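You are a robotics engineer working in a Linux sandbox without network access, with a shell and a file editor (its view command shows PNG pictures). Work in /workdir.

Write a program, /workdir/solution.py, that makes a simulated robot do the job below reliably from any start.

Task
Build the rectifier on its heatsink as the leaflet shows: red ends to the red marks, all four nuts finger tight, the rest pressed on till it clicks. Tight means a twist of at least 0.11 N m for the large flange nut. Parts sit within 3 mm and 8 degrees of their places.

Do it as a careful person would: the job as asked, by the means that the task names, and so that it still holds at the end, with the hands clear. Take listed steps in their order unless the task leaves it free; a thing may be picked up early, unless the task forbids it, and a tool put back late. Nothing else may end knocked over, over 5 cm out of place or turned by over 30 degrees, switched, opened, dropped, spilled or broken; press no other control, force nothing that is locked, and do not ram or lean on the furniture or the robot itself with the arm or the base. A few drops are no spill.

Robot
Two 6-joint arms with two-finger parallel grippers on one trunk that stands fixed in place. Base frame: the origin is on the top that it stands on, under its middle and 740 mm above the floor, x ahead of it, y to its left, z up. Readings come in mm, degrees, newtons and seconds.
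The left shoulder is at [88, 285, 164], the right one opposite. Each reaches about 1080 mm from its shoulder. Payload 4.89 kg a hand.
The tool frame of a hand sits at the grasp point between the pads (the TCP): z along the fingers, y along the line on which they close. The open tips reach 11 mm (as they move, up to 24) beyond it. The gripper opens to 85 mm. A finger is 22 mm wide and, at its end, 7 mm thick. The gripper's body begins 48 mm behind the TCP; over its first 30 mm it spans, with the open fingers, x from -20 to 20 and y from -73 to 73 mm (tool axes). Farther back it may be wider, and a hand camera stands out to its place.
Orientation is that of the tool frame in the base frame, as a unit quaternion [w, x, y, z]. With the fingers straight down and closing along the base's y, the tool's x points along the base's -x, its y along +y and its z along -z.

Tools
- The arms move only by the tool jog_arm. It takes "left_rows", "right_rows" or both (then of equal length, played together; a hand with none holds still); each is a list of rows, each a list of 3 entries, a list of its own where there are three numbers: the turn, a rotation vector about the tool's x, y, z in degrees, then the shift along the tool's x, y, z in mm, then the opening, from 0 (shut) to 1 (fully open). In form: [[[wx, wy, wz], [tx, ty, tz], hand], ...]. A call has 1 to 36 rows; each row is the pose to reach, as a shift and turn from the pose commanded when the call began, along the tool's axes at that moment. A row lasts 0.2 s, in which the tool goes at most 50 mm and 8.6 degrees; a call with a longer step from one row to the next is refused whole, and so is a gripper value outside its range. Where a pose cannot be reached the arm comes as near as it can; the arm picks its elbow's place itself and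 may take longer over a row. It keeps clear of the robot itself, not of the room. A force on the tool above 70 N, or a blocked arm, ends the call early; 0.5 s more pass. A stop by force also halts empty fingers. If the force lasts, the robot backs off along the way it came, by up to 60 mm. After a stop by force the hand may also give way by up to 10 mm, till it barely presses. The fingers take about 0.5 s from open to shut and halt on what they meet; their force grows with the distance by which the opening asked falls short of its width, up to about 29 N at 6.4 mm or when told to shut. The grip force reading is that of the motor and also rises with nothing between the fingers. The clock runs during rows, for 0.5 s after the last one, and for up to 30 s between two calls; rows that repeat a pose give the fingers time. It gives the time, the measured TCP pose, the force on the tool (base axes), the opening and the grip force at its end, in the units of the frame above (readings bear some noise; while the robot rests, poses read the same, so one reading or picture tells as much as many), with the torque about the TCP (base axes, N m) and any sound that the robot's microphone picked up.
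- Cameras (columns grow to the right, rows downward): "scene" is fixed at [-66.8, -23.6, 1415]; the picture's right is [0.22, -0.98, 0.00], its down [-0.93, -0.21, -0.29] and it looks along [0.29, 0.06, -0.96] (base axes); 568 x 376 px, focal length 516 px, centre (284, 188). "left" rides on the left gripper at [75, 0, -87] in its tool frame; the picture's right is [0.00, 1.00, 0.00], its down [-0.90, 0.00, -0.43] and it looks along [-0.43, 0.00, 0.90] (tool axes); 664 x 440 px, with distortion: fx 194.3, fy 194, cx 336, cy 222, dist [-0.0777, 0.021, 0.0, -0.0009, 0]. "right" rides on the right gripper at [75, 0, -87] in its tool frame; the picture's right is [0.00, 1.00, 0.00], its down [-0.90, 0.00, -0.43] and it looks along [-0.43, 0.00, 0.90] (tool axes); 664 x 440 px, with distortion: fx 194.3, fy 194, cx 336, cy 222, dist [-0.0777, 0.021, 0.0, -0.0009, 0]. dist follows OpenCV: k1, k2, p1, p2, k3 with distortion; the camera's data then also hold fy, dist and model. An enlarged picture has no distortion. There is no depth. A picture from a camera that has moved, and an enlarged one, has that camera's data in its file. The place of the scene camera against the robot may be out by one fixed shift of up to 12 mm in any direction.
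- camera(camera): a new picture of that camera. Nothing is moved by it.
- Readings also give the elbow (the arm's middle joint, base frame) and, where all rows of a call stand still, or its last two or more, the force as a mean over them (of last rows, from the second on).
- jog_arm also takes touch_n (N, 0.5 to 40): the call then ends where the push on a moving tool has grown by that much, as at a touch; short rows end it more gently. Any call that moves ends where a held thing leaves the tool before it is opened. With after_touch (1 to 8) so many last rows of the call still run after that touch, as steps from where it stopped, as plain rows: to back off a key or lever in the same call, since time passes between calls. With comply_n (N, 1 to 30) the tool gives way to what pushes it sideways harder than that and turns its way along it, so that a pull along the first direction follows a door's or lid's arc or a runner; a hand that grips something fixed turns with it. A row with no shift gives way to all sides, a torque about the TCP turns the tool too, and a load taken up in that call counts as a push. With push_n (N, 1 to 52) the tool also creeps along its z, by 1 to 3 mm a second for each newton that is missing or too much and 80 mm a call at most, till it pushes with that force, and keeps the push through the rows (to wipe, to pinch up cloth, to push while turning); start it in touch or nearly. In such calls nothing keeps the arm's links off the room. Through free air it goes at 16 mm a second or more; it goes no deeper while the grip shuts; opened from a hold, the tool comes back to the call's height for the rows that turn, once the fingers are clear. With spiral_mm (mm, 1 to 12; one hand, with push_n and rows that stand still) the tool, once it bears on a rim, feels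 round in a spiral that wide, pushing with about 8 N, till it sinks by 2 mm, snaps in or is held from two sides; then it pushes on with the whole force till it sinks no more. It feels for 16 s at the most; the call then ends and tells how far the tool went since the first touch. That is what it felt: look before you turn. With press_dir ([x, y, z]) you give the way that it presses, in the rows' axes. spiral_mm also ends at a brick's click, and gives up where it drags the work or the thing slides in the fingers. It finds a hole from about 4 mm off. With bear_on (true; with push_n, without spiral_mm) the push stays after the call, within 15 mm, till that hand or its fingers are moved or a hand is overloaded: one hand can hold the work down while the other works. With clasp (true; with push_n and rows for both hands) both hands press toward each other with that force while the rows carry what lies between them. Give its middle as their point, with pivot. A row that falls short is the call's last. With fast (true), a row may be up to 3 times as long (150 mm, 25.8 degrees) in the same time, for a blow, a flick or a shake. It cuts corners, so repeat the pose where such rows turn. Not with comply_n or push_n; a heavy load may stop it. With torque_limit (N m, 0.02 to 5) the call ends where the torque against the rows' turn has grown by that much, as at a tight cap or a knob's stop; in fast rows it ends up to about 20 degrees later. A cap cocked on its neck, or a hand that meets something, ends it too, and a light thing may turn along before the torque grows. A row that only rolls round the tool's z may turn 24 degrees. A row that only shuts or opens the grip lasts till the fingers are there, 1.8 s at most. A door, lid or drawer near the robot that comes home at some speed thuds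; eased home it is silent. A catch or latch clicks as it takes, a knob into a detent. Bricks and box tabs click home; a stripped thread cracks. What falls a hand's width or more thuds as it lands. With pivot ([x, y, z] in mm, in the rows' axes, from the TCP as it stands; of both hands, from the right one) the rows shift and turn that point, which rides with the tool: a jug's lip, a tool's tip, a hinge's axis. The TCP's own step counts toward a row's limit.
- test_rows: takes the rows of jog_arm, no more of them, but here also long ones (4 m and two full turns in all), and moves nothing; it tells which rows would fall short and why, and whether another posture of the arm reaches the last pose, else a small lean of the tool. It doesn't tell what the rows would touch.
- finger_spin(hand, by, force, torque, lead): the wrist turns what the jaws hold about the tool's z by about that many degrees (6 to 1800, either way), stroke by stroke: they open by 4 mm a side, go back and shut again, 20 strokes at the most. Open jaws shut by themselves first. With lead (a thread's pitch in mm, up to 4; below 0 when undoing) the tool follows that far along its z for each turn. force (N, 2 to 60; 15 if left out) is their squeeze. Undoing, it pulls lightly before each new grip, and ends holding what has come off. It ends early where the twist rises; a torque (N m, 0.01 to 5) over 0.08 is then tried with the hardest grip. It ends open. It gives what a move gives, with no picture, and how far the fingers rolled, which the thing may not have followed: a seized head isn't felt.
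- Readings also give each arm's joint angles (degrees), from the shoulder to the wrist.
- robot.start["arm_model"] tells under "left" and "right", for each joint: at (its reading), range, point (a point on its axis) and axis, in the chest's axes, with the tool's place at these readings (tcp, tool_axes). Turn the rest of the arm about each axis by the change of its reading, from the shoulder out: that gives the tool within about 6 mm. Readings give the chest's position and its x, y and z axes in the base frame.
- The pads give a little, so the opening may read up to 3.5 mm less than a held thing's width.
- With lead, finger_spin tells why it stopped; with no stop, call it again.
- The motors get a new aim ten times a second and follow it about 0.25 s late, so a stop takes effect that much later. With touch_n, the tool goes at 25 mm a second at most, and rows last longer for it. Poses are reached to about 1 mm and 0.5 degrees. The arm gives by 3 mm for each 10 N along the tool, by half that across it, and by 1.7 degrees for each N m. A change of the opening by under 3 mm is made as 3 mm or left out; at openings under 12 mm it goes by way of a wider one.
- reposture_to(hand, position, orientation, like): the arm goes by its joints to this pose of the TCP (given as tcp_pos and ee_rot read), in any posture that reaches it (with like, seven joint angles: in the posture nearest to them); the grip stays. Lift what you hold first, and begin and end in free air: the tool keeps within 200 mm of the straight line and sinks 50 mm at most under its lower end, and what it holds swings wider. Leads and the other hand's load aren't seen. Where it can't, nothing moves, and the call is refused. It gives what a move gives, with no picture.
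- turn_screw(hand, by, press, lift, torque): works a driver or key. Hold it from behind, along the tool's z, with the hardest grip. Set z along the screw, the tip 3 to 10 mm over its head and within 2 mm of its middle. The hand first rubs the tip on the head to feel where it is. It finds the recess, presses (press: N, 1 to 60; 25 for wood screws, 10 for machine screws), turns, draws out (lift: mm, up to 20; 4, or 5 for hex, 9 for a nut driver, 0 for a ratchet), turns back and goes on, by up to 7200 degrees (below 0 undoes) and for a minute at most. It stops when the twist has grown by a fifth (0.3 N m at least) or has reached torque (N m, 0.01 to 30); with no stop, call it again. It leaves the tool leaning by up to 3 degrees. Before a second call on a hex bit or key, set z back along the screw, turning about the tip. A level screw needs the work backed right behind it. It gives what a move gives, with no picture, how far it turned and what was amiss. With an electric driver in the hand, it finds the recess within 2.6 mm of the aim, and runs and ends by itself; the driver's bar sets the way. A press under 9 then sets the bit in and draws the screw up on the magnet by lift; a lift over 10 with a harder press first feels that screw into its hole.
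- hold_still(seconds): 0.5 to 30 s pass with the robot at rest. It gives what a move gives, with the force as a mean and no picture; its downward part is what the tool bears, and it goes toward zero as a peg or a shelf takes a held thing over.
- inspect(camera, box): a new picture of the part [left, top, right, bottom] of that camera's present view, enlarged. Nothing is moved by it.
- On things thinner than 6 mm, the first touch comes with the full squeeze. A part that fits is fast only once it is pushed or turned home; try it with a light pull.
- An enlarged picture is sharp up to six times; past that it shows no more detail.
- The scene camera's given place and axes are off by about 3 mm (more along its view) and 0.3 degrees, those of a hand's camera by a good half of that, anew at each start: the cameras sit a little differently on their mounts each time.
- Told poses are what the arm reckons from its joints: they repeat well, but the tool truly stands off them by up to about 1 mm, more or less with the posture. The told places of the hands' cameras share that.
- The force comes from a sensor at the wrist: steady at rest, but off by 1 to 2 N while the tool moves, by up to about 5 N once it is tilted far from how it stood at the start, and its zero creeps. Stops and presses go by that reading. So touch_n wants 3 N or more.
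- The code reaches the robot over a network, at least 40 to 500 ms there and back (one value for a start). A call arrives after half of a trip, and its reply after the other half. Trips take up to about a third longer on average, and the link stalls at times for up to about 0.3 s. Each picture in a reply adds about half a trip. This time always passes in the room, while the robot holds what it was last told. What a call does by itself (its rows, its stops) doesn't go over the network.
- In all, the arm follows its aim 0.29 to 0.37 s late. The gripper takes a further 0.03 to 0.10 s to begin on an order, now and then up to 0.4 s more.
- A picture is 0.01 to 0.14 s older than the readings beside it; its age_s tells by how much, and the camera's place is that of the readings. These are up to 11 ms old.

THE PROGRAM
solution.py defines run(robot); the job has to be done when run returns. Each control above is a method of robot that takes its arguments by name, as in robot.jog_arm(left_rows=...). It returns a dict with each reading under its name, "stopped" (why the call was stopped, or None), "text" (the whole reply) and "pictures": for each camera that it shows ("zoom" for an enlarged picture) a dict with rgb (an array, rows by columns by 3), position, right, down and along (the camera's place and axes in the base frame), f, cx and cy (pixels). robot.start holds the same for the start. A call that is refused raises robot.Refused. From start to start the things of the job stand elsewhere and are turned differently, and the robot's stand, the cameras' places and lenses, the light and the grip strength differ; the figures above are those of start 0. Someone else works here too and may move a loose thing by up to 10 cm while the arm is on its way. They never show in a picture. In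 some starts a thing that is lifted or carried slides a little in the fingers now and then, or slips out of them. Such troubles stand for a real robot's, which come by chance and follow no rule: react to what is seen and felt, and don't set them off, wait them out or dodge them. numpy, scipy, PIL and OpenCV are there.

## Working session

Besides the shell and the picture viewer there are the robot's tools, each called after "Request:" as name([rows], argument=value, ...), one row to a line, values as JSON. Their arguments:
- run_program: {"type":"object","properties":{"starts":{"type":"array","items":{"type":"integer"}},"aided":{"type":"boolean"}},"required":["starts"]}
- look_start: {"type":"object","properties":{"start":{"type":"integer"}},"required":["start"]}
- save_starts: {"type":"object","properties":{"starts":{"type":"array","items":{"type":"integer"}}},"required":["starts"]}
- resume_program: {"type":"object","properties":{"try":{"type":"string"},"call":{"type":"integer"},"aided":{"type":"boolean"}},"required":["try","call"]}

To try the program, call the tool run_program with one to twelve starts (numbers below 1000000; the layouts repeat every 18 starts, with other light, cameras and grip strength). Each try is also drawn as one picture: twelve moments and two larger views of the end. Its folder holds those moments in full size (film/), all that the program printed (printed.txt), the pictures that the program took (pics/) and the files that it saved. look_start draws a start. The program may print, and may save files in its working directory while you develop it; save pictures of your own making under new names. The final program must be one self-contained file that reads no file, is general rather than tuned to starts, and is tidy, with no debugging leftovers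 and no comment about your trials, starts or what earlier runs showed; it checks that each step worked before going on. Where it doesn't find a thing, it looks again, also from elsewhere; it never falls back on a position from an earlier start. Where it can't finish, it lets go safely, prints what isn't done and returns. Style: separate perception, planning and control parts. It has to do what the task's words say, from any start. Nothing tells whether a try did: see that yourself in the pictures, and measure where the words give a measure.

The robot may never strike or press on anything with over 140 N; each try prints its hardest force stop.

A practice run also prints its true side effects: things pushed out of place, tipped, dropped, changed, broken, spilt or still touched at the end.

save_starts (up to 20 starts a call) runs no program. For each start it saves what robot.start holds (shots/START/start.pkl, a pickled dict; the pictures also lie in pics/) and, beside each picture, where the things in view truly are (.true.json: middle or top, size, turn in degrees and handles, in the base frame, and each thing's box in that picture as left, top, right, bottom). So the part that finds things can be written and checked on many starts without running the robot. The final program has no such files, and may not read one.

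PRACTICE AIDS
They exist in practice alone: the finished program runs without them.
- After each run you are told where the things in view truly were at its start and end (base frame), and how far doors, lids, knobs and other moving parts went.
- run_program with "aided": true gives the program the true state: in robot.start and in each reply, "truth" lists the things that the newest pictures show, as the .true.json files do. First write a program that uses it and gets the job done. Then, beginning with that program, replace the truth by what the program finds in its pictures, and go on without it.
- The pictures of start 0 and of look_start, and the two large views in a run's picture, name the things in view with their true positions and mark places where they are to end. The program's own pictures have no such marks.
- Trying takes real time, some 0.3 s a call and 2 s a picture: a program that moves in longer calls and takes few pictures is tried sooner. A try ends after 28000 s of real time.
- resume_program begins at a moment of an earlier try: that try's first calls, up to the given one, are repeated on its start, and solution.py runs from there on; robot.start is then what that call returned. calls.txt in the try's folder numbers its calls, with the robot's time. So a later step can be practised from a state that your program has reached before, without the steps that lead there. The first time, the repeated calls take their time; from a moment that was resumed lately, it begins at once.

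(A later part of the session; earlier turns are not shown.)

View /workdir/v/seq.png

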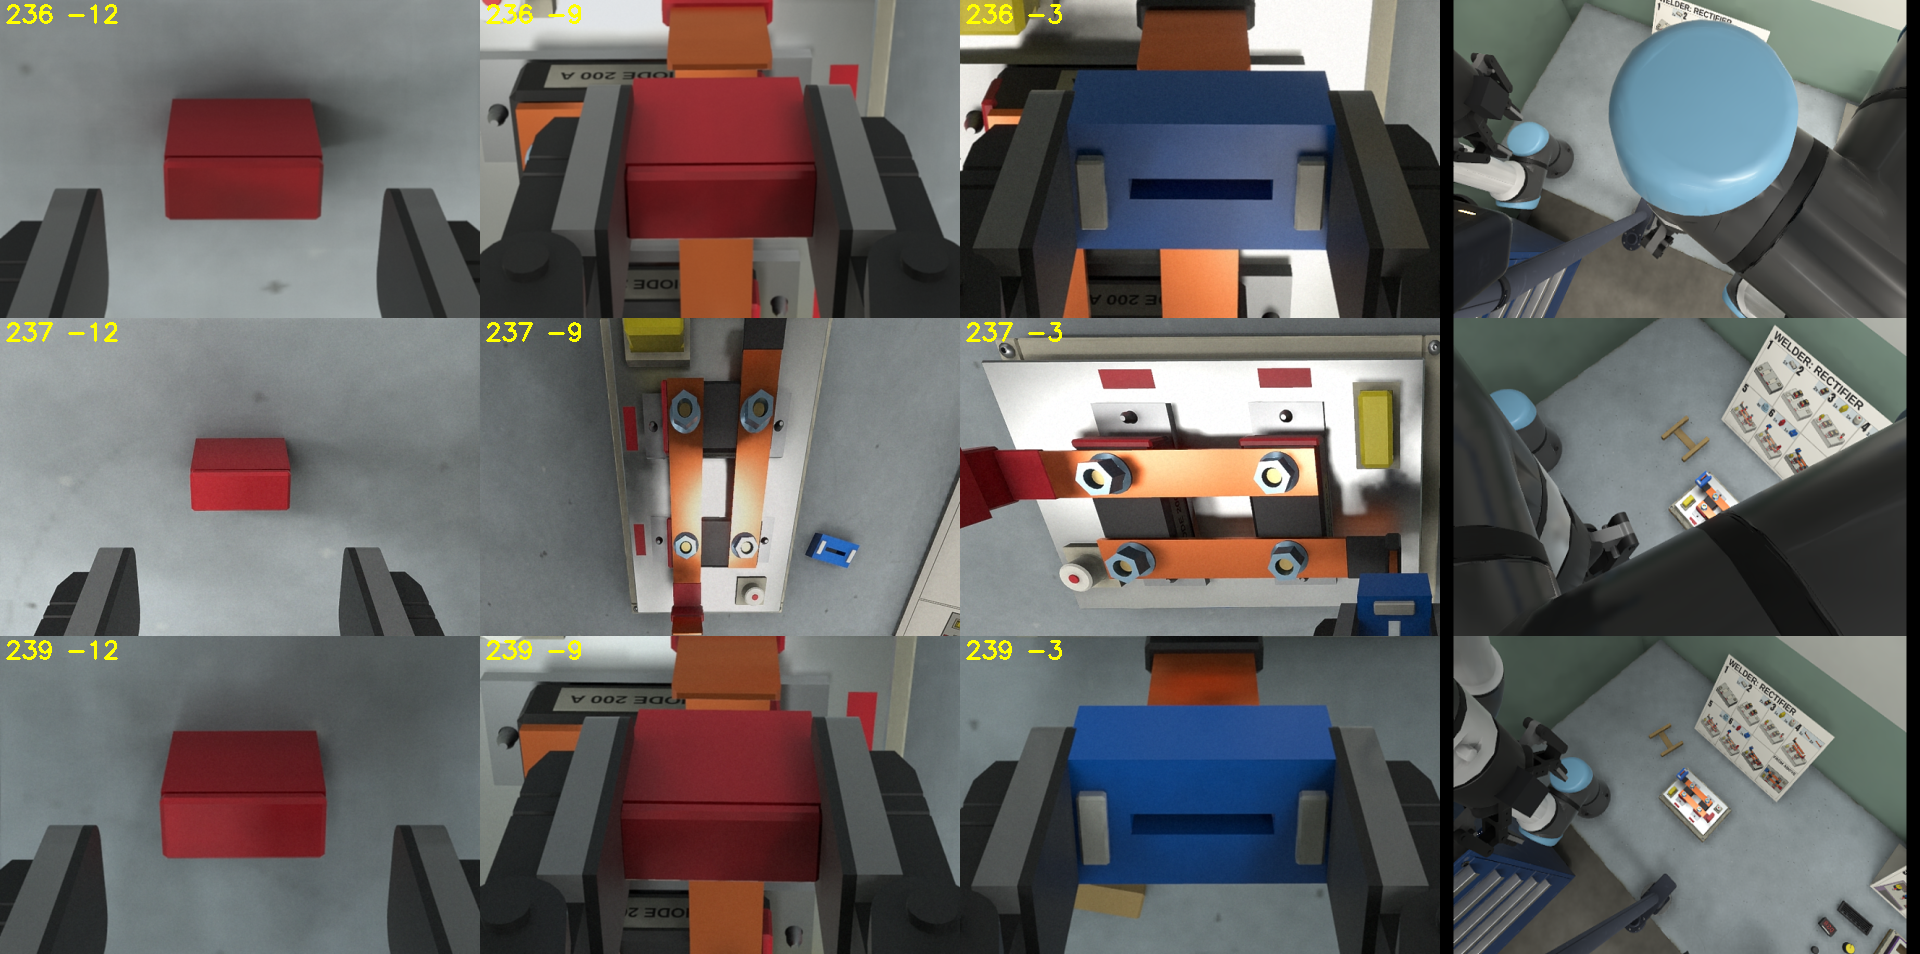

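```bash
cd /workdir; cat > /tmp/m5.py <<'EOF'
import glob,cv2,numpy as np
tiles=[]
for s in (236,239):
    z=sorted(glob.glob(f'/workdir/runs/049_start{s}/pics/*_zoom.png'))
    for k in (-17,-16,-10,-4):
        im=cv2.resize(cv2.imread(z[k]),(480,318),interpolation=cv2.INTER_AREA)
        cv2.putText(im,f'{s} {k}',(5,22),0,0.8,(0,255,255),2); tiles.append(im)
cv2.imwrite('/workdir/v/seq.png',np.vstack([np.hstack(tiles[i:i+4]) for i in range(0,len(tiles),4)]))
EOF
python3 /tmp/m5.py
```

```text
(no output)
```

View /workdir/v/seq.png

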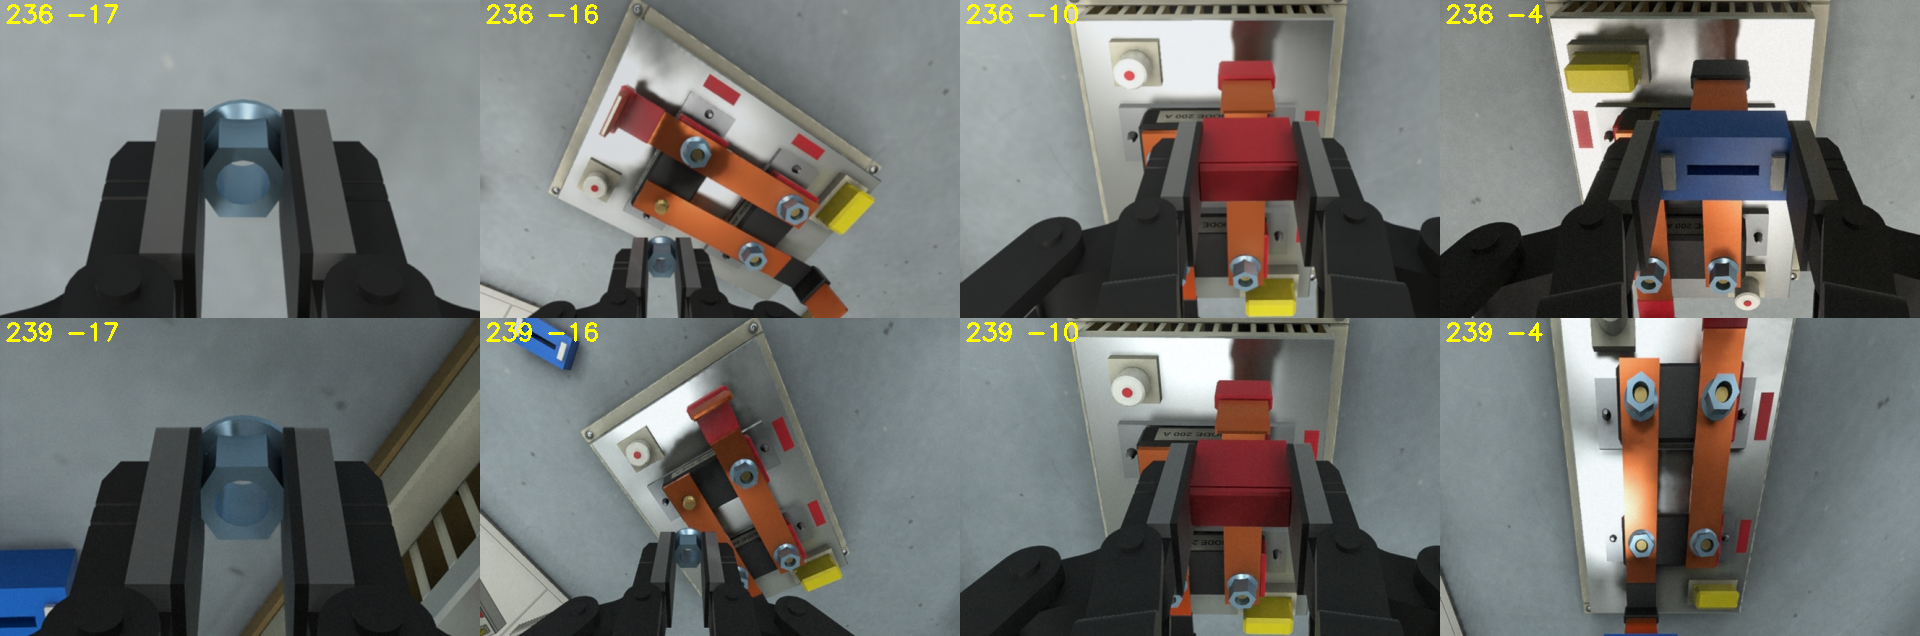

